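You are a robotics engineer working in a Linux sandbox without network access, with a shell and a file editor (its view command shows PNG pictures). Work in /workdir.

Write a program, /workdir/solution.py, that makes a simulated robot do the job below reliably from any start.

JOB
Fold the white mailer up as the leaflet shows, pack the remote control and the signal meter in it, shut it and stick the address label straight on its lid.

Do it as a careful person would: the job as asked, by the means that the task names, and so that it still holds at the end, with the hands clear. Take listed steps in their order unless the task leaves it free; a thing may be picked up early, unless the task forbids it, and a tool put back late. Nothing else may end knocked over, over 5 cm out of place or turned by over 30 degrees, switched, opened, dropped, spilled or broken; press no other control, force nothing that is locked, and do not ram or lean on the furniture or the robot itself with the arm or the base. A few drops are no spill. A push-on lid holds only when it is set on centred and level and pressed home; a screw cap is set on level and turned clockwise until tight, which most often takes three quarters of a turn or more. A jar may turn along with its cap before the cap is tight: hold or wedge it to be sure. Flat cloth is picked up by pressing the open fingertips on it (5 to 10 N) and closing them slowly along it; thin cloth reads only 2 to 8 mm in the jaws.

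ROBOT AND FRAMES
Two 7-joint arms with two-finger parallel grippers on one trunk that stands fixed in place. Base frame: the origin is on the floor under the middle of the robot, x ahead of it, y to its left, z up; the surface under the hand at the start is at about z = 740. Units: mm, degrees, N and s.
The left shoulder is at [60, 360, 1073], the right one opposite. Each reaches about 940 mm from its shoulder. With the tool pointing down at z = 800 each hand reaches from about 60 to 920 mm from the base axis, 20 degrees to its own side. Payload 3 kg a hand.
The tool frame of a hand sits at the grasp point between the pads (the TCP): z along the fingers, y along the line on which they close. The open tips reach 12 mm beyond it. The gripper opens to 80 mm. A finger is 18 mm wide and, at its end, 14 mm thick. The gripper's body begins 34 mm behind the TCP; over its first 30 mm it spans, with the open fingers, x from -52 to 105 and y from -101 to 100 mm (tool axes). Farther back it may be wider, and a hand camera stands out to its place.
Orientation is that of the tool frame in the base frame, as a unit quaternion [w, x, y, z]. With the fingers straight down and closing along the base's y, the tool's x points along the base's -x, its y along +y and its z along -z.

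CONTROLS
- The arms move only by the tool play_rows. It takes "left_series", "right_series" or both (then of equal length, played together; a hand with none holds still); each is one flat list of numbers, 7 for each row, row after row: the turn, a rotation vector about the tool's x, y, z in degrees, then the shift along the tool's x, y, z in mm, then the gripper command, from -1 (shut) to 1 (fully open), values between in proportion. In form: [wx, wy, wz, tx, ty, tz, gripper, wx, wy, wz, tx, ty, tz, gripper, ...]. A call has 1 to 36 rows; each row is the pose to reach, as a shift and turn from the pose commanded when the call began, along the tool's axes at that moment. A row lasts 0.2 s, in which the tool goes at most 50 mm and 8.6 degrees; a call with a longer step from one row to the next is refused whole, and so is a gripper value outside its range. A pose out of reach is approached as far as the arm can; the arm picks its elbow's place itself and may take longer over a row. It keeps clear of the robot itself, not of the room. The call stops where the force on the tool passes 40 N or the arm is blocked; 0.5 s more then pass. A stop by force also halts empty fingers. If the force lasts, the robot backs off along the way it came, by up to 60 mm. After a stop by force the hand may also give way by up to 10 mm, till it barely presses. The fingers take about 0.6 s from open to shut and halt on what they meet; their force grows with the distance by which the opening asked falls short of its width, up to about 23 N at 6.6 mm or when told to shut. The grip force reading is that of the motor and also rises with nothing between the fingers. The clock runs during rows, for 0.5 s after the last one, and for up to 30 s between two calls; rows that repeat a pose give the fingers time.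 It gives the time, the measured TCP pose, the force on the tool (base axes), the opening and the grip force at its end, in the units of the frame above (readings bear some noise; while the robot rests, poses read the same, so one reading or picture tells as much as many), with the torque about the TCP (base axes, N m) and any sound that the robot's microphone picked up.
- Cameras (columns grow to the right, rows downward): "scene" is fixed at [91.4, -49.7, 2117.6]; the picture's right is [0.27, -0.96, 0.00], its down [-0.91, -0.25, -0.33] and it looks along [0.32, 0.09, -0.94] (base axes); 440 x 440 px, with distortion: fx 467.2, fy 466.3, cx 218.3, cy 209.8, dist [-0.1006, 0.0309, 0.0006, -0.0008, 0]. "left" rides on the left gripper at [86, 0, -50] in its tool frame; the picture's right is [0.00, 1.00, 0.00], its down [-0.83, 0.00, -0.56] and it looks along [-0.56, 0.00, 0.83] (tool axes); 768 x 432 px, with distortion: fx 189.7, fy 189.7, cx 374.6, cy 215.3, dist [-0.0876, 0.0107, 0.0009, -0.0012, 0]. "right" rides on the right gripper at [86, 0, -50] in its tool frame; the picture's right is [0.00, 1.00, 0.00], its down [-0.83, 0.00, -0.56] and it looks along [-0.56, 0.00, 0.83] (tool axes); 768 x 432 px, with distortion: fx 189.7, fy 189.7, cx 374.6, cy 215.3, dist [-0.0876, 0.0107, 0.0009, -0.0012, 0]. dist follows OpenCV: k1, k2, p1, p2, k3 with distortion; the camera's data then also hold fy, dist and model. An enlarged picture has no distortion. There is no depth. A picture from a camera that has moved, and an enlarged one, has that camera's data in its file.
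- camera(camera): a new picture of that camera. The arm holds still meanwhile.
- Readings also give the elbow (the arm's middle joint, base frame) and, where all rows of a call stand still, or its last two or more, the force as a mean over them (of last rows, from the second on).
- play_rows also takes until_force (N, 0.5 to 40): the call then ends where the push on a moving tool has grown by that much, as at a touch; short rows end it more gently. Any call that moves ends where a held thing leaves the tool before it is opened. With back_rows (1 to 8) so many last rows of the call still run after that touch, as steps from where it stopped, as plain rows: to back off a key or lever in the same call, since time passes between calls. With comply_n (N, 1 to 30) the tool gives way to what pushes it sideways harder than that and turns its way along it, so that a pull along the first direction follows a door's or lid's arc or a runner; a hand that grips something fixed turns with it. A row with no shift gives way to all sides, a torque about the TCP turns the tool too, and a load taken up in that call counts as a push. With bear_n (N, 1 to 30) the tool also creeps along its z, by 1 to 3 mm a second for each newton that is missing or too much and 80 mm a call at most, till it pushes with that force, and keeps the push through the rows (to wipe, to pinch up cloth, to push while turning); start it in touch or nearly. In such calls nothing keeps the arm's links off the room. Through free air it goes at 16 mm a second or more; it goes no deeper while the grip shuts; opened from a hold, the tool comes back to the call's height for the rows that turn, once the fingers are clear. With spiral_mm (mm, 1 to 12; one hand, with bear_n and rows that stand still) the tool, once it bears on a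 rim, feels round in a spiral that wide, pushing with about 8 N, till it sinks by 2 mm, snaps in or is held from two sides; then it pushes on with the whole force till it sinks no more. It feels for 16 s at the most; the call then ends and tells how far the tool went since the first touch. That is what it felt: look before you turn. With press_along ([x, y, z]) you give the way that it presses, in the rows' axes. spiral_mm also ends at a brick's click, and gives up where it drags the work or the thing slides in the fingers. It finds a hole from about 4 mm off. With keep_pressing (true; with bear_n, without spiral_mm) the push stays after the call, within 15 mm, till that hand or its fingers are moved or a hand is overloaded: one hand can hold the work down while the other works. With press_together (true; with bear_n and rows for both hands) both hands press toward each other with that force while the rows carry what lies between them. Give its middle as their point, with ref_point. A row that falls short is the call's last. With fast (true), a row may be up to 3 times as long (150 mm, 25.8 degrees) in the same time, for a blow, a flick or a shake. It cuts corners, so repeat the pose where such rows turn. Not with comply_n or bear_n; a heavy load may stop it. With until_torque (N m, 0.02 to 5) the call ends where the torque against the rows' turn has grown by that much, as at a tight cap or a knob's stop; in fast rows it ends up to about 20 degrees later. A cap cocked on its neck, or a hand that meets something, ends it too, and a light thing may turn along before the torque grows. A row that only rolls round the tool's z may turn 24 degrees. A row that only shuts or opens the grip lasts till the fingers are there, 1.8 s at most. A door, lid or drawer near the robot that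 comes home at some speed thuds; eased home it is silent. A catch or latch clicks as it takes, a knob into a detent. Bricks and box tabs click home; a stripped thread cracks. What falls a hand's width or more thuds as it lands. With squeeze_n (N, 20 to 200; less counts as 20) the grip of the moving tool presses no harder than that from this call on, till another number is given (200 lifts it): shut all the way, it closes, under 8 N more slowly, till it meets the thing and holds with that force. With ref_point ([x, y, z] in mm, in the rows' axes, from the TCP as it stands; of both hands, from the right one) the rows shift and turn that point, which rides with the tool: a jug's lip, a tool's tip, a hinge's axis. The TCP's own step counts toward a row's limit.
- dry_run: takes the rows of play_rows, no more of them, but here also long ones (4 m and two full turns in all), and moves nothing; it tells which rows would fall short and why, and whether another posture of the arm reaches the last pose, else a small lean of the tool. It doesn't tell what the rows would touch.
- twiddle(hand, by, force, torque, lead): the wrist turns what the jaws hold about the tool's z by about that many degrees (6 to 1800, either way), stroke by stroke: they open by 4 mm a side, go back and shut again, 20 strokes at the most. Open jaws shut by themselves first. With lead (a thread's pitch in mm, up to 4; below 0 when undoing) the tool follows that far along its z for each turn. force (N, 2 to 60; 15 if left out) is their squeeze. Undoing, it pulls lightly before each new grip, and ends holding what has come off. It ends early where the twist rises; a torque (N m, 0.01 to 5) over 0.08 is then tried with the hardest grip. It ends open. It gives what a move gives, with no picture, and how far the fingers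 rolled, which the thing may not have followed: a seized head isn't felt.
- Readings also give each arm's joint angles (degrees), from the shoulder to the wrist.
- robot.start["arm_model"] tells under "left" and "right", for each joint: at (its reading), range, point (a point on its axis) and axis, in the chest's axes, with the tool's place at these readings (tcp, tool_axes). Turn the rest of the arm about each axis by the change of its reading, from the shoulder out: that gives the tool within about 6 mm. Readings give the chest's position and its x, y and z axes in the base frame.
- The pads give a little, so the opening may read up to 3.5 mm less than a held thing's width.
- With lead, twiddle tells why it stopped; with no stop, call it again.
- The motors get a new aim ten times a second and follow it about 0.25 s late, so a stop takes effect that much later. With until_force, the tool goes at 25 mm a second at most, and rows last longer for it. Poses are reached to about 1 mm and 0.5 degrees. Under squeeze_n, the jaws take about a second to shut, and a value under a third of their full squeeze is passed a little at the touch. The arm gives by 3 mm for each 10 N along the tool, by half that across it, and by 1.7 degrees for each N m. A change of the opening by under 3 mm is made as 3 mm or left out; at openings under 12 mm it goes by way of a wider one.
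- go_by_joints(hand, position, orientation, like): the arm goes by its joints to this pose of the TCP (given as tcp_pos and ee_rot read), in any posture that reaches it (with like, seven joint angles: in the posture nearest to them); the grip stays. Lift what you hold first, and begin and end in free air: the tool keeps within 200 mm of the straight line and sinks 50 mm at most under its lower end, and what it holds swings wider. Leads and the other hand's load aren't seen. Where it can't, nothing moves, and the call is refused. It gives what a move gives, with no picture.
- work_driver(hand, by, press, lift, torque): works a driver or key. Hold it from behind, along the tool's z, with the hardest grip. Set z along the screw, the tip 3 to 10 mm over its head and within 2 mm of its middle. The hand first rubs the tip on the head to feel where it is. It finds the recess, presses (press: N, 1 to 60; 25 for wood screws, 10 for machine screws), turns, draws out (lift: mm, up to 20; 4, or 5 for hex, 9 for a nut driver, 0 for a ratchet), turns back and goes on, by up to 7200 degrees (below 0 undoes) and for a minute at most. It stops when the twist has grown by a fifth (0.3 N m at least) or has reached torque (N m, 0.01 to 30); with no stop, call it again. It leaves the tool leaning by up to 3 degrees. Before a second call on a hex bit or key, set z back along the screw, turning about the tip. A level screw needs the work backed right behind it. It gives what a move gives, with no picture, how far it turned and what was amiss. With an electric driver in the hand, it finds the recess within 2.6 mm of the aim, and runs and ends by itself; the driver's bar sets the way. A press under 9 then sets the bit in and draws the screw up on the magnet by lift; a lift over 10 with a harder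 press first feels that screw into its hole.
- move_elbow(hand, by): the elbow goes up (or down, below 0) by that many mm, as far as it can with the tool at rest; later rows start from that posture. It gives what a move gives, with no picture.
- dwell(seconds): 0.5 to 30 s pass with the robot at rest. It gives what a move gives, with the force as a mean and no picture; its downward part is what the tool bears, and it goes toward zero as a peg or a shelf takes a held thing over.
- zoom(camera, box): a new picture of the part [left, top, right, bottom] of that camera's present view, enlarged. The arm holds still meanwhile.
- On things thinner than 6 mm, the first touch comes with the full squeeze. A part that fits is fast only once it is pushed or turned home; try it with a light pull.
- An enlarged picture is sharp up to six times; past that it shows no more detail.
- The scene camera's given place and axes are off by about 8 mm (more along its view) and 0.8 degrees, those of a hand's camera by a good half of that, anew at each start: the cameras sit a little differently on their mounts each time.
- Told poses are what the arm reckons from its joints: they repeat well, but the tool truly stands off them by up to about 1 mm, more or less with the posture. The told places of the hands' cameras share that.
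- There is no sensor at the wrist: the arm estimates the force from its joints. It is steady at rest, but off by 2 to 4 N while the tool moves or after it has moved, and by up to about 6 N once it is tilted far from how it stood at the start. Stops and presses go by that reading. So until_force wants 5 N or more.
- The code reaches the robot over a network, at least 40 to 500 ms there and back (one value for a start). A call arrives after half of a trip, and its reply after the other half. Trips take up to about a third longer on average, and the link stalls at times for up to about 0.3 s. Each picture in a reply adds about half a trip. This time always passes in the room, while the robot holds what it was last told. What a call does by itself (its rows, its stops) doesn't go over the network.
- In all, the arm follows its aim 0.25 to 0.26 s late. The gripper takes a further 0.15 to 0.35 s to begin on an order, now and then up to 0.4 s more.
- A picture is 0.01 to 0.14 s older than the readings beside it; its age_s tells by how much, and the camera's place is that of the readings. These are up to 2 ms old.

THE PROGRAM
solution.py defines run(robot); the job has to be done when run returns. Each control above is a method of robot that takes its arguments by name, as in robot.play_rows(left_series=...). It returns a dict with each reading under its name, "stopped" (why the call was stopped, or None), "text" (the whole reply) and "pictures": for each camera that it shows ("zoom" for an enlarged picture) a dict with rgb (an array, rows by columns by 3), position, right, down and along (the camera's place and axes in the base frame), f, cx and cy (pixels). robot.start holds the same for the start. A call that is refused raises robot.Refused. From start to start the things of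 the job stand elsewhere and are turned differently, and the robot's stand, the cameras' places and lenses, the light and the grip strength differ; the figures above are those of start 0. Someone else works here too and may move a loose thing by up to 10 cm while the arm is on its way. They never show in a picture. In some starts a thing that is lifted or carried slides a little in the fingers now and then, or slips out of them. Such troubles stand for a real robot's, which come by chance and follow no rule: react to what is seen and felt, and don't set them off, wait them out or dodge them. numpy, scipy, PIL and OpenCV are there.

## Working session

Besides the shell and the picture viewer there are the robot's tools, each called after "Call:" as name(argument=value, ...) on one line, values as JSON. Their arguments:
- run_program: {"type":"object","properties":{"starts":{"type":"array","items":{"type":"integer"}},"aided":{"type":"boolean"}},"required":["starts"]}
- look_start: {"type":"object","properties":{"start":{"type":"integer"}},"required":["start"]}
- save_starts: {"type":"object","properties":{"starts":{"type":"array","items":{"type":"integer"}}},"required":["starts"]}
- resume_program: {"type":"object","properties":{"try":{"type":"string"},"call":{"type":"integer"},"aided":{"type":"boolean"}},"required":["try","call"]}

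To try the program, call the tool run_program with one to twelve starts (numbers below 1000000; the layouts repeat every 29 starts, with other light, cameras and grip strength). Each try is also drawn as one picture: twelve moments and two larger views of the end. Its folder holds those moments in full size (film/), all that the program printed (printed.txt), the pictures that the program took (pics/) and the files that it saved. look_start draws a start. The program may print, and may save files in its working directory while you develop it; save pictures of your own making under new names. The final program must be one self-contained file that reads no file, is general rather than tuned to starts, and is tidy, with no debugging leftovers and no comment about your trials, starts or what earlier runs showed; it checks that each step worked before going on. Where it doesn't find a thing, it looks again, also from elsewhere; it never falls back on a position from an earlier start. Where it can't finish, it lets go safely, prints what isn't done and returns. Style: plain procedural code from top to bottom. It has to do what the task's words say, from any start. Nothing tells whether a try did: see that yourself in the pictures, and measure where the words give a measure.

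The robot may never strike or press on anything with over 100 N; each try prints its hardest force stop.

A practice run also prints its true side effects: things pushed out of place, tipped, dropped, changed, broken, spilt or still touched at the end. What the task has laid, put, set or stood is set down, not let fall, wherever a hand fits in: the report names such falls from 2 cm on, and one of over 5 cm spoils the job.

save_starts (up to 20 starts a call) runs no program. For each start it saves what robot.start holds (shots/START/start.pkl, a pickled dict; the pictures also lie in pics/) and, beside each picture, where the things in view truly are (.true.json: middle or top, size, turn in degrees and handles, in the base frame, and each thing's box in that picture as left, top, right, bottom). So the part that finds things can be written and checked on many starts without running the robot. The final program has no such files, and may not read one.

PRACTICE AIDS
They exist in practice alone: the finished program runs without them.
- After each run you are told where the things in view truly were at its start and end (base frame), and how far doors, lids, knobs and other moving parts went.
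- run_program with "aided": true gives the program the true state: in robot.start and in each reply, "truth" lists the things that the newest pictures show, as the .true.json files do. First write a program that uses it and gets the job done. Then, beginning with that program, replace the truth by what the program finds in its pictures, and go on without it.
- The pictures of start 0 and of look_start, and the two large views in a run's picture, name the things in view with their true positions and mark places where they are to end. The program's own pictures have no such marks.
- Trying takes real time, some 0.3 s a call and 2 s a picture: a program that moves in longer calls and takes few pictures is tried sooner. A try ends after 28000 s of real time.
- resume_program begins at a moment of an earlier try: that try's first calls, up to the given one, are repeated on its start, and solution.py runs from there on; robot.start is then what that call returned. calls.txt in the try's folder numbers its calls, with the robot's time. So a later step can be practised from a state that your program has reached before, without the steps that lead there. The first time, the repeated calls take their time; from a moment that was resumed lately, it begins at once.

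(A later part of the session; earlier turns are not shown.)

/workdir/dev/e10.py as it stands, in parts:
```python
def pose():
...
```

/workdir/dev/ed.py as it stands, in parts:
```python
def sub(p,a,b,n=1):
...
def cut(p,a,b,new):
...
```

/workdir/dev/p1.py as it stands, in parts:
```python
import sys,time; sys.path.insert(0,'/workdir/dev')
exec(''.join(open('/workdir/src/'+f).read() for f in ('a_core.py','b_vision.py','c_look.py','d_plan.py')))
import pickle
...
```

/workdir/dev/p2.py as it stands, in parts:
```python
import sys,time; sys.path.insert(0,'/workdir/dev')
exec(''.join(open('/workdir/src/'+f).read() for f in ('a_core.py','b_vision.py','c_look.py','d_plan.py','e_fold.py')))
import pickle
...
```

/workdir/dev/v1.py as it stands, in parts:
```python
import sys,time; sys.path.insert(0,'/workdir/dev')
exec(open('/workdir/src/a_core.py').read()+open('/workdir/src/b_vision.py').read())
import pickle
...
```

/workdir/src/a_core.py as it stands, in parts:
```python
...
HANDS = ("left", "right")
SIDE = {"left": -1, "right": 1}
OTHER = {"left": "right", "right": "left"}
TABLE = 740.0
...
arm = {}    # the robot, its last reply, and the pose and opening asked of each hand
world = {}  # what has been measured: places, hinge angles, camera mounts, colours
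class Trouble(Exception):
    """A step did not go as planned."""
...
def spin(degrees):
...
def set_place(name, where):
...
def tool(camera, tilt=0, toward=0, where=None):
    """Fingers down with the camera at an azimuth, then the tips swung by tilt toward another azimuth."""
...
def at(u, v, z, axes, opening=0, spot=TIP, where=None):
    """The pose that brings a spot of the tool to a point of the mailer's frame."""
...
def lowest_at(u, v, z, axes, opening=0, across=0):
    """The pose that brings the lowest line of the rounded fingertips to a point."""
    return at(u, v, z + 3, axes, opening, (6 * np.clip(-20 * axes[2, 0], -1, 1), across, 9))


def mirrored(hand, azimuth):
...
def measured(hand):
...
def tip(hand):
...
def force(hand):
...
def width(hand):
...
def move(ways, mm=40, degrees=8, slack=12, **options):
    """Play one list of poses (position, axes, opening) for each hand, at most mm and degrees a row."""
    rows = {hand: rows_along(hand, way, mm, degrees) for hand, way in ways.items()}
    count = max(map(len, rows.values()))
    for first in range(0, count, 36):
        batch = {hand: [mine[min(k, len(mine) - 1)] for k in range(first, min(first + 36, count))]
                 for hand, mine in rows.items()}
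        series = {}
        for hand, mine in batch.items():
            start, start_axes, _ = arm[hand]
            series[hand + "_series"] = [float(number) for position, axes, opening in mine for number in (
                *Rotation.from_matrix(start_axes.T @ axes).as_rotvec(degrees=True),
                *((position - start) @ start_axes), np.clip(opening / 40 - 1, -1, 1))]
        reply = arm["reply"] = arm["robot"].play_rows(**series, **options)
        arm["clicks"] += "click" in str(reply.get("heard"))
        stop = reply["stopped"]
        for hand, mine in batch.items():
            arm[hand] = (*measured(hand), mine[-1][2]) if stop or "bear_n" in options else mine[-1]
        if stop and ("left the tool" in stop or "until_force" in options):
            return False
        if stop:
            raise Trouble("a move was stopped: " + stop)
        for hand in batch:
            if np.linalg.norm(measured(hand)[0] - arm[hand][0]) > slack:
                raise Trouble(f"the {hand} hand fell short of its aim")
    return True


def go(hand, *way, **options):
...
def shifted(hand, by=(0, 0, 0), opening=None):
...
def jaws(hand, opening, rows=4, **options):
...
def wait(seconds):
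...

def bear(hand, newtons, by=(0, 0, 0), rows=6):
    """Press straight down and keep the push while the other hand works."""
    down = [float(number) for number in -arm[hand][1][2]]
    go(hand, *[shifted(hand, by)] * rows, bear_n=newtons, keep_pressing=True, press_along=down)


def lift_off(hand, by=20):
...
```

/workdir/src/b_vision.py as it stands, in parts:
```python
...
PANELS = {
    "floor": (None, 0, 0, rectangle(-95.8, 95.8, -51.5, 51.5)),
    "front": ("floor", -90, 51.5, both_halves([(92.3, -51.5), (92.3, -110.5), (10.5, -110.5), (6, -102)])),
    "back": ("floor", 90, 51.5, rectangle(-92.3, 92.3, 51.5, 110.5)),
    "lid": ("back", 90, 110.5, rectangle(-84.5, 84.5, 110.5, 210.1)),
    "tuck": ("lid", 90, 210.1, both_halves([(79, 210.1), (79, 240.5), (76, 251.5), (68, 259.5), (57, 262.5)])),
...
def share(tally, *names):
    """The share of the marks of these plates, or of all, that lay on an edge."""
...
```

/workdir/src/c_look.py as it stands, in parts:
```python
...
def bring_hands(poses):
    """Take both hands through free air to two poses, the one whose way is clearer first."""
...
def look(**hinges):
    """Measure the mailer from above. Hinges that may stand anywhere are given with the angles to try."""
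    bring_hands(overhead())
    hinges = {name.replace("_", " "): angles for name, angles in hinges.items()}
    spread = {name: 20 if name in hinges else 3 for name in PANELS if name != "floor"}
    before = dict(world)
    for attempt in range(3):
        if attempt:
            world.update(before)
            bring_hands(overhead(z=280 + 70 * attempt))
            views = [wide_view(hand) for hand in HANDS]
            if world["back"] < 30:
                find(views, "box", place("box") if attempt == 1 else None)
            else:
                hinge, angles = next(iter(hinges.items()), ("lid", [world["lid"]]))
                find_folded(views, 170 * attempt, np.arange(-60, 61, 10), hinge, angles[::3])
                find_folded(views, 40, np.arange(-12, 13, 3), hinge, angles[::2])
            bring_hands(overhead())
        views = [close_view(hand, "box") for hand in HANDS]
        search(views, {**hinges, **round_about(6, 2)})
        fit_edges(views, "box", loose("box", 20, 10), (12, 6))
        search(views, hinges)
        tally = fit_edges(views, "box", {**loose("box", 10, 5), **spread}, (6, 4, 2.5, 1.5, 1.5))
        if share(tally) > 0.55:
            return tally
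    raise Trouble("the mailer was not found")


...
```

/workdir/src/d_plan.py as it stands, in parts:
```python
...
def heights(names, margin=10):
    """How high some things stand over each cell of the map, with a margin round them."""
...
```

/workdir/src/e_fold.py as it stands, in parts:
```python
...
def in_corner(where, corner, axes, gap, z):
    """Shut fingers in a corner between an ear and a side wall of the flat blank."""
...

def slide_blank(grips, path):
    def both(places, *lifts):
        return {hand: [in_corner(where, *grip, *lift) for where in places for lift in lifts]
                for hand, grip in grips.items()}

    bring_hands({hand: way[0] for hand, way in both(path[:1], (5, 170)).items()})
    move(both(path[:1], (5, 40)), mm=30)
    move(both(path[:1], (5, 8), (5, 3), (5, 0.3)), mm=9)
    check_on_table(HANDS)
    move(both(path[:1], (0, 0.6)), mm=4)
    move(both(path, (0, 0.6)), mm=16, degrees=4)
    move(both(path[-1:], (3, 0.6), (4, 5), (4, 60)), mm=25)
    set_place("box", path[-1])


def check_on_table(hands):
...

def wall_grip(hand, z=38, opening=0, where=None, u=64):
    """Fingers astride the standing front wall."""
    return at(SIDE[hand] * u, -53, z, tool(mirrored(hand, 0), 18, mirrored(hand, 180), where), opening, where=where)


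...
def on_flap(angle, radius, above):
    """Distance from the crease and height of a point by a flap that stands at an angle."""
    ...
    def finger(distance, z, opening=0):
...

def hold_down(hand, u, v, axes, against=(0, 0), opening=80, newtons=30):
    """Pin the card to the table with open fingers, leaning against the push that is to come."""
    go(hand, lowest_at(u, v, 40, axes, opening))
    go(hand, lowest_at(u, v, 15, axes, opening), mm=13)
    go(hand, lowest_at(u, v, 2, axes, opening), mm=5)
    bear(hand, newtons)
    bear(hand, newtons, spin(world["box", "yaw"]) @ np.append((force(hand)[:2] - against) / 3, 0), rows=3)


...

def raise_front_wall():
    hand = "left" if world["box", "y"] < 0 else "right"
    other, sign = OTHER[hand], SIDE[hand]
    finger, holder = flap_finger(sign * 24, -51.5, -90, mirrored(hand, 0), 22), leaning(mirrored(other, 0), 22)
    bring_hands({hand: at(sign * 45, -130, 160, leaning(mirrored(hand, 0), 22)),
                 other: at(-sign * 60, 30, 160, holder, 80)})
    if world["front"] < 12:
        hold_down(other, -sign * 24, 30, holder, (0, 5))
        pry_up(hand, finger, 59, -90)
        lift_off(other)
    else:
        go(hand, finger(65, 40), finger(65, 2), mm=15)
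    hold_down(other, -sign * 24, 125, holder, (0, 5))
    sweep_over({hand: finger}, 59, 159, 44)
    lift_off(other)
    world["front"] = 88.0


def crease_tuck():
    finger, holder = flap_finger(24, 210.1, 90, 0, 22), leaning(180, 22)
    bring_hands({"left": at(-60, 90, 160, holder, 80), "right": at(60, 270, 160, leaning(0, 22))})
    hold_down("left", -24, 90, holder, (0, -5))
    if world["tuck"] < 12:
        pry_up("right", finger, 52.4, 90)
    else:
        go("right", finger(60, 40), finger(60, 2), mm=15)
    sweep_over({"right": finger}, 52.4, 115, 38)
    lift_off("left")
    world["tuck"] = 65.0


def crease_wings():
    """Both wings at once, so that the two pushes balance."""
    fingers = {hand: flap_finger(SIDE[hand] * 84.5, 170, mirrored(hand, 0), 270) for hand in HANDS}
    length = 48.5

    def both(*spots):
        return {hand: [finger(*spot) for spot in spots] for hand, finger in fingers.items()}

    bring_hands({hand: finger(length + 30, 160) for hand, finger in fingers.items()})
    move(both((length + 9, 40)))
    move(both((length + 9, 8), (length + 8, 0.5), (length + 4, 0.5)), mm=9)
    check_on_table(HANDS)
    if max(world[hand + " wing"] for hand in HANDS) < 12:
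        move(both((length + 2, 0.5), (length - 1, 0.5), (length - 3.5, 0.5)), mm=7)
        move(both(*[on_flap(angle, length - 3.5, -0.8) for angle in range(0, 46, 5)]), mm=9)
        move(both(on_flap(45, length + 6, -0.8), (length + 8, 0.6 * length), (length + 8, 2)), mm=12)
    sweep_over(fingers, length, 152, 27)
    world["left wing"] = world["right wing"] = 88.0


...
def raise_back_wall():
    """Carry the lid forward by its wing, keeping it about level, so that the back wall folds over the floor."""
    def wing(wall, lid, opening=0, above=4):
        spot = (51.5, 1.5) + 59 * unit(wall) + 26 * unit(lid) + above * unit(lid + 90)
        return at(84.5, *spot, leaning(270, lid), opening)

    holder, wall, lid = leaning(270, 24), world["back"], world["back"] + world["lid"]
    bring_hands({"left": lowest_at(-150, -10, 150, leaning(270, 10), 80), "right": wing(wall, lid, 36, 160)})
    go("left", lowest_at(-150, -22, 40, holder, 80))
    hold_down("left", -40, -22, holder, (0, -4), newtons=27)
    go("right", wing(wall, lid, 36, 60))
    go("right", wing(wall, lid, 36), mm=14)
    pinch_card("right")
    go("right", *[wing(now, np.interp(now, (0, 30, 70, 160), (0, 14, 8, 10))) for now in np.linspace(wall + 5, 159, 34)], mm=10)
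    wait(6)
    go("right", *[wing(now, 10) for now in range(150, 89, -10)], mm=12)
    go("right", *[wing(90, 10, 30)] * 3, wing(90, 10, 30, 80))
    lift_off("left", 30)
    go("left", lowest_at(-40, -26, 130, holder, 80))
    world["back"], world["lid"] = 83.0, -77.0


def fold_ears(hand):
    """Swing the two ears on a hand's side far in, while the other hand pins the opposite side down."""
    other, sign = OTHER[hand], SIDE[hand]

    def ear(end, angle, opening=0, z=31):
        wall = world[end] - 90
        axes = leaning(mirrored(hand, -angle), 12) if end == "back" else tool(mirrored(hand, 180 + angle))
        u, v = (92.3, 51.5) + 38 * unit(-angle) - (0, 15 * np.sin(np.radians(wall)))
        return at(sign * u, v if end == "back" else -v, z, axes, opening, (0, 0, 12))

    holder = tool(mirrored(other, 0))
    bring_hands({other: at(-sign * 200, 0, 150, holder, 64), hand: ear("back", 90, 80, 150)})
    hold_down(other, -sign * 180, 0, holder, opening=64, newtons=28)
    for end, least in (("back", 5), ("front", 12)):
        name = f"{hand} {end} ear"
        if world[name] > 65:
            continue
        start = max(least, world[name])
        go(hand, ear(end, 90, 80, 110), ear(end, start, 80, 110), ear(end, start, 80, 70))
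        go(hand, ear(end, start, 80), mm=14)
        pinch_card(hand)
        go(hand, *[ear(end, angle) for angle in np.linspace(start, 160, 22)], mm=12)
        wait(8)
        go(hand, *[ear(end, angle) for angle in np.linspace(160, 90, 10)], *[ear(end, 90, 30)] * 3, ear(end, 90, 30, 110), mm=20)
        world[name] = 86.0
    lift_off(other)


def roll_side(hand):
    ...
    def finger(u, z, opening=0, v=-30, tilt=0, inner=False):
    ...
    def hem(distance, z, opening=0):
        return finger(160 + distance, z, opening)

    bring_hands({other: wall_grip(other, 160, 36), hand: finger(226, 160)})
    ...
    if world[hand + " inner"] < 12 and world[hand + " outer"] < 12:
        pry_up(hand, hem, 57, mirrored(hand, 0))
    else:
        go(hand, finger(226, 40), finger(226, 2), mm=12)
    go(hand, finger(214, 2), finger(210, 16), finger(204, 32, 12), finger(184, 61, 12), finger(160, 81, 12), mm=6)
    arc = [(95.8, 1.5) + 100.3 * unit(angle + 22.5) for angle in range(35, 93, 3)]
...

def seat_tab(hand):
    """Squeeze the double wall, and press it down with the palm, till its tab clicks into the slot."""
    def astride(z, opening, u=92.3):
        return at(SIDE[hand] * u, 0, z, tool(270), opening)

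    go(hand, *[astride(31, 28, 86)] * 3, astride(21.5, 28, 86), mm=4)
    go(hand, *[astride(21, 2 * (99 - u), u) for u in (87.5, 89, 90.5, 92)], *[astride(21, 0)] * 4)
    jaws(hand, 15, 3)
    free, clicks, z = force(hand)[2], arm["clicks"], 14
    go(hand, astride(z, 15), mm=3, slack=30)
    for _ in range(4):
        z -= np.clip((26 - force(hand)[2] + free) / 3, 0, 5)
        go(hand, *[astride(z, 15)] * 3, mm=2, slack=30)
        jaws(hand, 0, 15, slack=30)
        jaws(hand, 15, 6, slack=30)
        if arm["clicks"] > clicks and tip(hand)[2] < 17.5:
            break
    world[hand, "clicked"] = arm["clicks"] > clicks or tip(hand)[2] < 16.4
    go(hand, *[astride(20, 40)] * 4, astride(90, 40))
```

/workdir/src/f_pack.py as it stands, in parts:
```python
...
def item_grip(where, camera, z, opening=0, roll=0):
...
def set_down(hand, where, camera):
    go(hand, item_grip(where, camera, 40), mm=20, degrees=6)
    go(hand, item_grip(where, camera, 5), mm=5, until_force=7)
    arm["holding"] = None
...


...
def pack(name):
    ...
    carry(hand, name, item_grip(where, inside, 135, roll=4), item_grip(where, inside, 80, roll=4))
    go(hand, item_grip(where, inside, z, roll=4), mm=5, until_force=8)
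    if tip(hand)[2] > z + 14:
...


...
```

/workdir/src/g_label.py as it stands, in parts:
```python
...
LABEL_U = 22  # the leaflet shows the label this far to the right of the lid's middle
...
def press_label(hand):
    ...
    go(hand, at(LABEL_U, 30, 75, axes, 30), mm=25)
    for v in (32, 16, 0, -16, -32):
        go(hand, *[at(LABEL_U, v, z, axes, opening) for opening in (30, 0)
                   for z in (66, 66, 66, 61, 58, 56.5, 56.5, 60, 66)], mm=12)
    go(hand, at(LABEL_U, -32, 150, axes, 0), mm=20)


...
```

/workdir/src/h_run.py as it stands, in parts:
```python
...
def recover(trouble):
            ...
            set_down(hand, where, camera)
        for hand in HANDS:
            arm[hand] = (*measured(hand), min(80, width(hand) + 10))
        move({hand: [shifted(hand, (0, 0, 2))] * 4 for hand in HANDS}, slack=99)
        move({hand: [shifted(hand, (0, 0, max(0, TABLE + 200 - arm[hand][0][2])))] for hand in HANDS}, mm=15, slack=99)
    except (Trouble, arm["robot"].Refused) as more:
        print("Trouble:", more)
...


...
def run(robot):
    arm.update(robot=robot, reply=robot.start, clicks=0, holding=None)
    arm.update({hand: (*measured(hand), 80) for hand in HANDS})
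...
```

```bash
cd /workdir; dev/L 079_start17 "step 1" "step 7" 150 | grep -v "hold_down:107[12]" | head -90
```

```text
[18] #### step 1 raising the front wall
[22] make_ready:1043>slide_blank:984 | l [-161.2 73.8 40.7] F[-0.4 0.5 0.7] w0.0 | r [160.5 -74.1 40.6] F[1.6 0.1 0.2] w0.0 
[23] make_ready:1043>slide_blank:985 | l [-160.7 74.1 0.4] F[-1.2 0 2] w0.0 | r [160.8 -74 0.6] F[0.6 1.4 -0.1] w0.0 
[24] make_ready:1043>slide_blank:987 | l [-156.4 69.2 0.5] F[-2.4 0.9 0.8] w0.0 | r [155.5 -69.4 0.4] F[1.4 -2.2 -0.4] w0.0 
[25] make_ready:1043>slide_blank:988 | l [-112.6 112.9 0.4] F[-3.1 1 0.8] w0.0 | r [31.1 -186.3 0.9] F[1.7 -0.8 0.4] w0.0 
[26] make_ready:1043>slide_blank:989 | l [-112.9 118.5 60] F[-1.1 0.4 -1.1] w0.0 | r [31.6 -192.1 59.8] F[-0.1 -0.4 -0.6] w0.0 
[32] == look cpu 0.4 [440.3 16.6 -89.7] share 0.96 box err uv[-0.6 0.3] yaw 0.3 (age 0) 
[38] raise_front_wall:1111>hold_down:1073 | l [-17.1 29.9 6.6] F[-0.9 -2.4 9.5] w79.5 
[39] hold_down:1074>bear:187 | l [-17.1 30 6.2] F[-3.3 -8.1 32.3] w79.5 
[40] hold_down:1075>bear:187 | l [-17.1 30 6.3] F[3.1 2.5 28.9] w79.5 
[41] raise_front_wall:1112>pry_up:1080 | r [18 -128.2 42.2] F[0.3 -0.9 0.3] w0.0 
[42] raise_front_wall:1112>pry_up:1081 | r [17.5 -127.2 2.7] F[-0.2 1.6 -0.7] w0.0 
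[43] raise_front_wall:1112>pry_up:1084 | r [17.2 -123.4 3.4] F[0.6 -9 3.3] w0.0 
[44] raise_front_wall:1112>pry_up:1086 | r [17.2 -104 46.8] F[0.4 -7.3 1.4] w0.0 
[45] raise_front_wall:1112>pry_up:1087 | r [18 -128.6 4.5] F[0.8 1.1 0.8] w0.0 
[46] raise_front_wall:1113>lift_off:192 | l [-18.6 25.4 14.4] F[0.5 -0.5 0.1] w79.8 
[49] raise_front_wall:1116>hold_down:1073 | l [-16.9 125.7 6.8] F[-0.1 -0.4 6.4] w79.5 
[50] hold_down:1074>bear:187 | l [-16.7 126.1 6.4] F[-2.2 -7.8 29.1] w79.5 
[51] hold_down:1075>bear:187 | l [-16.7 126.1 6.4] F[0.8 2.7 28.1] w79.5 
[52] raise_front_wall:1117>sweep_over:1098 | r [17.4 -69.4 26.5] F[3.5 -18.9 16.6] w76.2 
[53] dwel raise_front_wall:1117>sweep_over:1099 | l [-17.1 126.8 6.6] F[0.4 3 30.3] w79.5 q[10 41 22 119 26 14 -89] | r [17.4 -68 24.1] F[1.7 -13.6 10
[54] raise_front_wall:1117>sweep_over:1101 | r [17.5 -132.9 92.4] F[1.1 -0 -3] w80.1 
[55] raise_front_wall:1118>lift_off:192 | l [-17.6 121.1 11.3] F[-0.6 -0.8 0] w79.8 
[61] == look cpu 0.5 [435.8 17.8 -89.4] share 0.87 box err uv[-0.8 -0.2] yaw -0.4 (age 0) front=90 lfe=-14 rfe=-13
[61] #### step 2 creasing the tuck flap
[67] crease_tuck:1125>hold_down:1073 | l [-17.1 90.7 6.7] F[-0.2 -1.2 6.6] w79.5 
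[68] hold_down:1074>bear:187 | l [-17.1 90.7 6.3] F[-1.5 -7.7 29.7] w79.5 
[69] hold_down:1075>bear:187 | l [-17.1 90.7 6.4] F[-0.3 -4 28.9] w79.5 
[70] crease_tuck:1127>pry_up:1080 | r [17.6 279.7 42.8] F[0.5 -0.4 0.9] w0.0 
[71] crease_tuck:1127>pry_up:1081 | r [17.7 278.6 3.4] F[0.8 1.8 1.9] w0.0 
[72] crease_tuck:1127>pry_up:1084 | r [18.1 275.4 4.4] F[-1.7 11.4 -0.3] w0.0 
[73] crease_tuck:1127>pry_up:1086 | r [18.5 257.7 43.1] F[-1.6 7.2 0.5] w0.0 
[74] crease_tuck:1127>pry_up:1087 | r [17.3 279.8 5.1] F[0.4 0.2 1.2] w0.0 
[75] crease_tuck:1130>sweep_over:1098 | r [17.2 249.1 40.6] F[1.6 4.3 0.8] w78.6 
[76] dwel crease_tuck:1130>sweep_over:1099 | l [-17 90.4 6.4] F[-1 -4.8 29.2] w79.5 q[8 38 25 126 29 9 -91] | r [17.2 249.2 40.6] F[1.6 4.2 1.1] w78.6
[77] crease_tuck:1130>sweep_over:1101 | r [17.5 290.4 92.5] F[-0.4 -0.4 0.5] w79.8 
[78] crease_tuck:1131>lift_off:192 | l [-17.6 89 13.3] F[0.1 -0.7 0.8] w79.8 
[84] == look cpu 0.4 [435.4 18.4 -89.6] share 0.92 box err uv[-0.3 0.4] yaw -0.6 (age 0) front=91 tuck=70/65 lfe=-14 rfe=-14
[84] #### step 3 creasing the wings
[88] crease_wings:1144 | l [-155.1 170 39.9] F[-0.8 -0.3 0.6] w0.0 | r [154.6 170.2 40.3] F[0.6 -1 0.2] w0.0 
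[89] crease_wings:1145 | l [-150.1 169.7 0.5] F[-2.3 -0.7 1.2] w0.0 | r [150.2 170 0.1] F[1.6 0.4 0.6] w0.0 
[90] crease_wings:1148 | l [-147.2 170.2 0.7] F[-11.1 -1.7 2.5] w0.0 | r [147 170.6 0.4] F[11.1 -1.3 1.3] w0.0 
[91] crease_wings:1149 | l [-133.8 170.8 34.7] F[-11.7 -2.3 5] w0.0 | r [133.6 170.6 34.8] F[10 -0.1 2.9] w0.0 
[92] crease_wings:1150 | l [-154.3 170.4 2.5] F[-0.4 -0.4 0.6] w0.0 | r [154.2 170.4 2.4] F[0.6 0.2 0.4] w0.0 
[93] crease_wings:1151>sweep_over:1098 | l [-114.7 170 15.7] F[-3.7 -0.4 1.5] w79.2 | r [114.5 169.7 15.5] F[2.6 0.7 0] w79.5 
[94] dwel crease_wings:1151>sweep_over:1099 | l [-114.7 169.9 15.8] F[-3.1 -0.4 1.7] w79.2 q[23 36 0 117 0 27 23] | r [114.7 169.7 15.8] F[2.2 0.6 0] 
[95] crease_wings:1151>sweep_over:1101 | l [-165.8 169.9 89.8] F[-0.7 0.3 -0.2] w80.1 | r [165.8 170.2 90.2] F[0.3 -0.4 -1.2] w79.8 
[101] == look cpu 0.5 [435.3 19.1 -89.9] share 0.92 box err uv[-0.1 0.3] yaw 0.1 (age 0) front=90 tuck=69/65 lw=93/90 lfe=-15 rw=92/89 rfe=-15
[101] #### step 4 raising the back wall
[105] raise_back_wall:1165 | l [-149.5 -15.2 42.7] F[0.2 -1.5 -0.8] w80.1 
[108] raise_back_wall:1166>hold_down:1073 | l [-39.8 -15.1 6.6] F[0.4 0.1 6.3] w80.1 
[109] hold_down:1074>bear:187 | l [-39.8 -15.1 6.4] F[0.5 -2.3 27.1] w80.1 
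[110] hold_down:1075>bear:187 | l [-39.8 -15.1 6.4] F[0.2 -2.4 27.1] w80.1 
[111] raise_back_wall:1167 | r [84.6 135.8 61.6] F[0.5 0.6 1.4] w35.7 
[112] raise_back_wall:1168 | r [85 136.1 5.2] F[-0.6 0.1 1.8] w35.7 
[113] raise_back_wall:1169>pinch_card:1005 | r [84.4 136.3 5.6] F[-0.3 -0.6 0.3] w3.0 
[114] raise_back_wall:1170 | r [85.2 24.7 40.6] F[7.9 3.8 21.2] w3.0 
[115] dwel raise_back_wall:1171 | l [-39.6 -15.6 6.4] F[-0.3 -3.3 26] w80.1 q[-73 -50 136 135 102 9 -26] | r [85.2 23.6 39.1] F[7.5 1.4 18.5] w3.0 q[1
[116] raise_back_wall:1172 | r [84.6 76 68.4] F[1.4 0.1 -3.4] w3.0 
[117] raise_back_wall:1173 | r [85.1 63.2 143.3] F[0.5 -0.2 -1.1] w30.0 
[118] raise_back_wall:1174>lift_off:192 | l [-39.7 -14.7 26.7] F[0.5 -1.4 -1] w80.1 
[119] raise_back_wall:1175 | l [-40.6 -19.5 133.6] F[0.3 -0.8 -0.8] w80.1 
[125] == look cpu 0.5 [434.3 19.1 -90.1] share 0.87 box err uv[-0.1 0.3] yaw -0.1 (age 0) front=85 back=81/81 lid=-79/-80 tuck=69/65 lw=93/90 lfe=-15 
[125] #### step 5 folding the ears in
[131] fold_ears:1191>hold_down:1073 | l [-180.1 0.5 3.6] F[-0.2 -1.6 4.8] w63.9 
[132] hold_down:1074>bear:187 | l [-180.1 0.5 3.3] F[-3.5 -8 26.8] w63.9 
[133] hold_down:1075>bear:187 | l [-180.1 0.5 3.3] F[-1.5 0.5 26.5] w63.9 
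[134] fold_ears:1197 | r [130.5 50.3 70.2] F[0.9 -0.2 -0.8] w79.5 
[135] fold_ears:1198 | r [130 50.2 31.5] F[0.4 0.4 1] w79.5 
[136] fold_ears:1199>pinch_card:1005 | r [130.3 49.4 31.4] F[-0.4 -1.1 0.8] w2.7 
[137] fold_ears:1200 | r [60.5 38.7 33.9] F[14.1 -11 9.6] w6.9 
[138] dwel fold_ears:1201 | l [-180.3 0.8 3.3] F[-2.4 0.5 29.3] w63.9 q[21 22 1 152 -2 6 -64] | r [60.3 39.1 34] F[12.4 -9.1 8.1] w6.9 q[96 46 -52 125
[139] fold_ears:1202 | r [92.2 15.8 110.5] F[1 1.1 -1.7] w30.3 
[140] fold_ears:1197 | r [129.2 -45 70] F[0.7 -0.1 -0.7] w79.8 
[141] fold_ears:1198 | r [129.7 -45.6 31.3] F[-0.7 0.4 -0.2] w79.8 
[142] fold_ears:1199>pinch_card:1005 | r [129.2 -44.9 31.5] F[-1.2 1.3 -0.1] w3.0 
[143] fold_ears:1200 | r [61.5 -36.6 34.1] F[14 4.1 10.5] w8.4 
[144] dwel fold_ears:1201 | l [-180.5 0.1 3.3] F[-3 0.5 26.6] w63.9 q[21 22 1 152 -3 6 -65] | r [61.1 -37 34.2] F[13.2 3.5 10.3] w8.4 q[69 23 -21 142 
[145] fold_ears:1202 | r [92.2 -15.5 110.3] F[-0.1 -0.5 -1.1] w29.7 
[146] fold_ears:1204>lift_off:192 | l [-181.6 -2.9 12.3] F[-0.1 -0.5 -0.1] w63.9 
[152] == look cpu 0.5 [432.7 19.7 -90] share 0.92 box err uv[-0.7 0.7] yaw -0.0 (age 0) front=90 back=80/81 lid=-79/-80 tuck=69/65 lw=93/90 lfe=-14 lb
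[152] #### step 6 folding the ears in
[158] fold_ears:1191>hold_down:1073 | r [180.2 0.1 3.2] F[1.3 -0.3 4.1] w63.6 
[159] hold_down:1074>bear:187 | r [180.2 0.1 3] F[5.1 -7.2 28.6] w63.6 
[160] hold_down:1075>bear:187 | r [180.3 0.1 3] F[-0.1 -1.3 26.2] w63.6 
[161] fold_ears:1197 | l [-130 50.1 69.9] F[0.1 -0.9 1.4] w80.1 
[162] fold_ears:1198 | l [-130.1 50.3 31.7] F[-0.1 -0.3 2.7] w80.1 
[163] fold_ears:1199>pinch_card:1005 | l [-130.4 49.8 31.5] F[-0.9 -2.7 3.1] w2.7 
[164] fold_ears:1200 | l [-58.7 38.5 34.1] F[-8 -12.5 9.4] w6.3 
[165] dwel fold_ears:1201 | l [-58.6 38.9 34.1] F[-7.1 -11.4 8.8] w6.6 q[95 44 -52 130 42 34 81] | r [180.3 0.5 3] F[2.3 0.5 27.5] w63.6 q[27 23 1 149
```

```bash
cd /workdir; cat > /tmp/e.py <<'EOF'
exec(open('/workdir/dev/ed.py').read())
sub('a_core.py','return at(u, v, z + 3, axes, opening, (6 * np.clip(-20 * axes[2, 0], -1, 1), across, 9))','return at(u, v, z + 1.5, axes, opening, (7.5 * np.clip(-20 * axes[2, 0], -1, 1), across, 10.5))')
sub('a_core.py','''    count = max(map(len, rows.values()))
''','''    count, arm["busy"] = max(map(len, rows.values())), next(iter(ways))
''')
sub('a_core.py','''def bear(hand,''','''def edge_on(ways, newtons):
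    """Go slowly from pose to pose till the push on the hands has grown by some newtons. Tells at which pose."""
    free = {hand: force(hand) for hand in ways}
    for step, poses in enumerate(zip(*ways.values())):
        move({hand: [pose] for hand, pose in zip(ways, poses)}, mm=2.5)
        if np.mean([np.linalg.norm(force(hand) - free[hand]) for hand in ways]) > newtons:
            break
    return step


def feel_table(poses):
    """Set fingertips gently on the table, where their poses would just touch it. Tells how high each one met it."""
    def raised(heights):
        return {hand: [(position + (0, 0, heights[hand]), *rest)] for hand, (position, *rest) in poses.items()}

    for z, mm in ((40, 30), (7, 11), (-1, 1.6)):
        move(raised(dict.fromkeys(poses, z)), mm=mm)
    met = {hand: measured(hand)[0][2] - pose[0][2] for hand, pose in poses.items()}
    if max(met.values()) > 2.1:
        raise Trouble("a finger came down on something")
    move(raised({hand: z + 3 for hand, z in met.items()}))
    return met


def bear(hand,''')
cut('e_fold.py','def slide_blank(','def wall_grip(','''def slide_blank(grips, path):
    """Carry the blank along between fingers that stand in two opposite corners, just clear of the table."""
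    def both(places, *spots):
        return {hand: [in_corner(where, *grip, gap, table[hand] + z) for where in places for gap, z in spots]
                for hand, grip in grips.items()}

    bring_hands({hand: in_corner(path[0], *grip, 5, 170) for hand, grip in grips.items()})
    table = feel_table({hand: in_corner(path[0], *grip, 5, 0) for hand, grip in grips.items()})
    move(both(path[:1], (5, 1.3), (2.2, 1.3)), mm=2.5)
    move(both(path, (2.2, 1.3)), mm=6.5)
    move(both(path[-1:], (2.2, 1.3), (5.5, 1.5), (5.5, 6), (5.5, 60)), mm=20)
    set_place("box", path[-1])


''')
cut('e_fold.py','def hold_down(','def raise_front_wall(','''def hold_down(hand, u, v, axes, against=(0, 0), opening=80, newtons=28):
    """Pin the card to the table with open fingers, leaning against the push that is to come."""
    for z, mm in ((40, 40), (9, 11), (3, 2)):
        go(hand, lowest_at(u, v, z, axes, opening), mm=mm)
    bear(hand, newtons)
    bear(hand, newtons, spin(world["box", "yaw"]) @ np.append((force(hand)[:2] - against) / 3.5, 0), rows=3)


def pry_up(fingers, length):
    """Push on the edges of flat flaps and take them up by friction, so that they stay a little off the table."""
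    def through(*spots):
        return {hand: [finger(distance, table[hand] + z) for distance, z in spots] for hand, finger in fingers.items()}

    table = feel_table({hand: finger(length + 6, 0) for hand, finger in fingers.items()})
    move(through((length + 5, 1), (length + 2, 1)), mm=2.5)
    radii = length - np.arange(0, 7)
    radius = radii[edge_on(through(*[(radius, 1) for radius in radii]), 8.5)]
    move(through(*[on_flap(angle, radius, -0.5) for angle in range(3, 52, 4)]), mm=9)
    move(through(on_flap(51, length + 6, 0), (length + 6, 0.6 * length), (length + 6, 8), (length + 6, 2)), mm=12)


def sweep_over(fingers, length, angle, radius, seconds=6):
    """Take raised flaps up, fold them far over and keep them there, so that they spring back to upright."""
    def through(*spots):
        return {hand: [finger(*spot) for spot in spots] for hand, finger in fingers.items()}

    path = []
    for now in np.interp(np.linspace(0, 1, 29), (0, 0.6, 1), (12, 90, angle)):
        distance, z = on_flap(now, radius, -1.5)
        if now <= 90:
            distance, z = on_flap(now, length - 3, -1.5) - (0, np.interp(now, (45, 90), (8, length - 3 - radius)))
        path.append((distance, max(z, 2.8), np.clip((now - 40) * 1.2, 0, 80)))
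    move(through(*path[:-2]), mm=7)
    edge_on(through(*np.linspace(path[-3], path[-1], 5)[1:]), 15)
    wait(seconds)
    move(through(*path[-3:-13:-2], (28, radius, 80), (28, 90, 80)), mm=20)


''')
sub('e_fold.py','pry_up(hand, finger, 59, -90)','pry_up({hand: finger}, 59)')
sub('e_fold.py','go(hand, finger(65, 40), finger(65, 2), mm=15)','feel_table({hand: finger(65, 0)})')
sub('e_fold.py','pry_up("right", finger, 52.4, 90)','pry_up({"right": finger}, 52.4)')
sub('e_fold.py','go("right", finger(60, 40), finger(60, 2), mm=15)','feel_table({"right": finger(59, 0)})')
cut('e_fold.py','''    length = 48.5

    def both''','''    world["left wing"] =''','''    bring_hands({hand: finger(80, 160) for hand, finger in fingers.items()})
    if max(world[hand + " wing"] for hand in HANDS) < 12:
        pry_up(fingers, 48.5)
    else:
        feel_table({hand: finger(55, 0) for hand, finger in fingers.items()})
    sweep_over(fingers, 48.5, 152, 27)
''')
sub('e_fold.py','''    go("right", *[wing(now, np.interp(now, (0, 30, 70, 160), (0, 14, 8, 10))) for now in np.linspace(wall + 5, 159, 34)], mm=10)
    wait(6)
    go("right", *[wing(now, 10) for now in range(150, 89, -10)], mm=12)
''','''    go("right", *[wing(now, np.interp(now, (0, 30, 70, 147), (0, 14, 8, 10)))
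                  for now in np.linspace(wall + 5, 147, 32)], mm=10)
    edge_on({"right": [wing(now, 10) for now in (150, 153, 156, 159)]}, 15)
    wait(6)
    go("right", *[wing(now, 10) for now in range(140, 89, -10)], mm=12)
''')
sub('e_fold.py','''        go(hand, *[ear(end, angle) for angle in np.linspace(start, 160, 22)], mm=12)
        wait(8)
        go(hand, *[ear(end, angle) for angle in np.linspace(160, 90, 10)], *[ear(end, 90, 30)] * 3, ear(end, 90, 30, 110), mm=20)
''','''        go(hand, *[ear(end, angle) for angle in np.linspace(start, 148, 20)], mm=12)
        edge_on({hand: [ear(end, angle) for angle in (152, 156, 160)]}, 12)
        wait(8)
        go(hand, *[ear(end, angle) for angle in np.linspace(146, 90, 8)], *[ear(end, 90, 30)] * 3,
           ear(end, 90, 30, 110), mm=20)
''')
sub('e_fold.py','''        pry_up(hand, hem, 57, mirrored(hand, 0))
    else:
        go(hand, finger(226, 40), finger(226, 2), mm=12)
    go(hand, finger(214, 2), finger''','''        pry_up({hand: hem}, 57)
    else:
        feel_table({hand: hem(64, 0)})
    go(hand, finger(214, 2.8), finger''')
cut('e_fold.py','def seat_tab(',None,'''def seat_tab(hand):
    """Hold the inner wall against the ears with one finger and press it down with the palm, till its tab clicks."""
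    def astride(z, opening, u, tilt=0):
        return at(SIDE[hand] * u, 0, z, tool(270, tilt, mirrored(hand, 0)), opening)

    go(hand, *[astride(31, 28, 86)] * 3, astride(22.5, 28, 86), mm=4)
    clicks = arm["clicks"]
    for newtons in (24, 29, 32):
        go(hand, *[astride(22.5, 2 * (99 - u), u) for u in (87.5, 89, 90.5, 92)], *[astride(22.5, 0, 92.3)] * 4)
        if not 7.5 < width(hand) < 12:
            raise Trouble("the side wall did not roll over the ears")
        go(hand, *[astride(23, 15, 92.3)] * 3, astride(23, 15, 97), mm=1.5)
        free, z = force(hand)[2], 14
        go(hand, astride(z, 15, 97), mm=1.5)
        for u, tilt in ((97, 1.5), (97, 3), (96, 3), (97.5, 4), (95, 4)):
            z -= np.clip((newtons - force(hand)[2] + free) / 3.5, -2, 3)
            go(hand, *[astride(z, 15, u, tilt)] * 9, mm=1.2, slack=30)
            if arm["clicks"] > clicks and tip(hand)[2] < 16.8:
                break
        go(hand, astride(22.5, 15, 94), mm=4)
        if arm["clicks"] > clicks:
            break
    go(hand, *[astride(22.5, 40, 92.3)] * 4, astride(90, 40, 92.3))
''')
cut('h_run.py','''        for hand in HANDS:
            arm[hand] = (*measured(hand), min(80''','''    except (Trouble, arm["robot"].Refused) as more''','''        for hand in (arm["busy"], OTHER[arm["busy"]]):
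            if arm[hand][0][2] < TABLE + 195:
                jaws(hand, min(80, width(hand) + 24) if width(hand) > 2 else 0, slack=99)
                lift_off(hand, TABLE + 200 - arm[hand][0][2])
''')
sub('h_run.py','clicks=0, holding=None)','clicks=0, holding=None, busy="right")')
sub('c_look.py','''        if share(tally) > 0.55:
''','''        world.update({name: min(world[name], 90.0) for name in PANELS if name.endswith("ear")})
        if share(tally) > 0.55:
''')
cut('g_label.py','''    for v in (32, 16, 0, -16, -32):''','''    go(hand, at(LABEL_U, -32, 150''','''    for v in (32, 16, 0, -16, -32):
        for opening in (0, 30):
            go(hand, shifted(hand, (0, 0, 5)), *[at(LABEL_U, v, 66, axes, opening)] * 2, mm=18)
            go(hand, at(LABEL_U, v, 54, axes, opening), mm=2, until_force=8)
''')
sub('f_pack.py','roll=4), mm=5, until_force=8)','roll=4), mm=3.5, until_force=8)')
sub('f_pack.py','go(hand, item_grip(where, camera, 5), mm=5, until_force=7)','go(hand, item_grip(where, camera, 5), mm=3, until_force=7)')
EOF
python /tmp/e.py; grep -n "check_on_table" src/*.py; python mk.py
```

```text
(no output)
```

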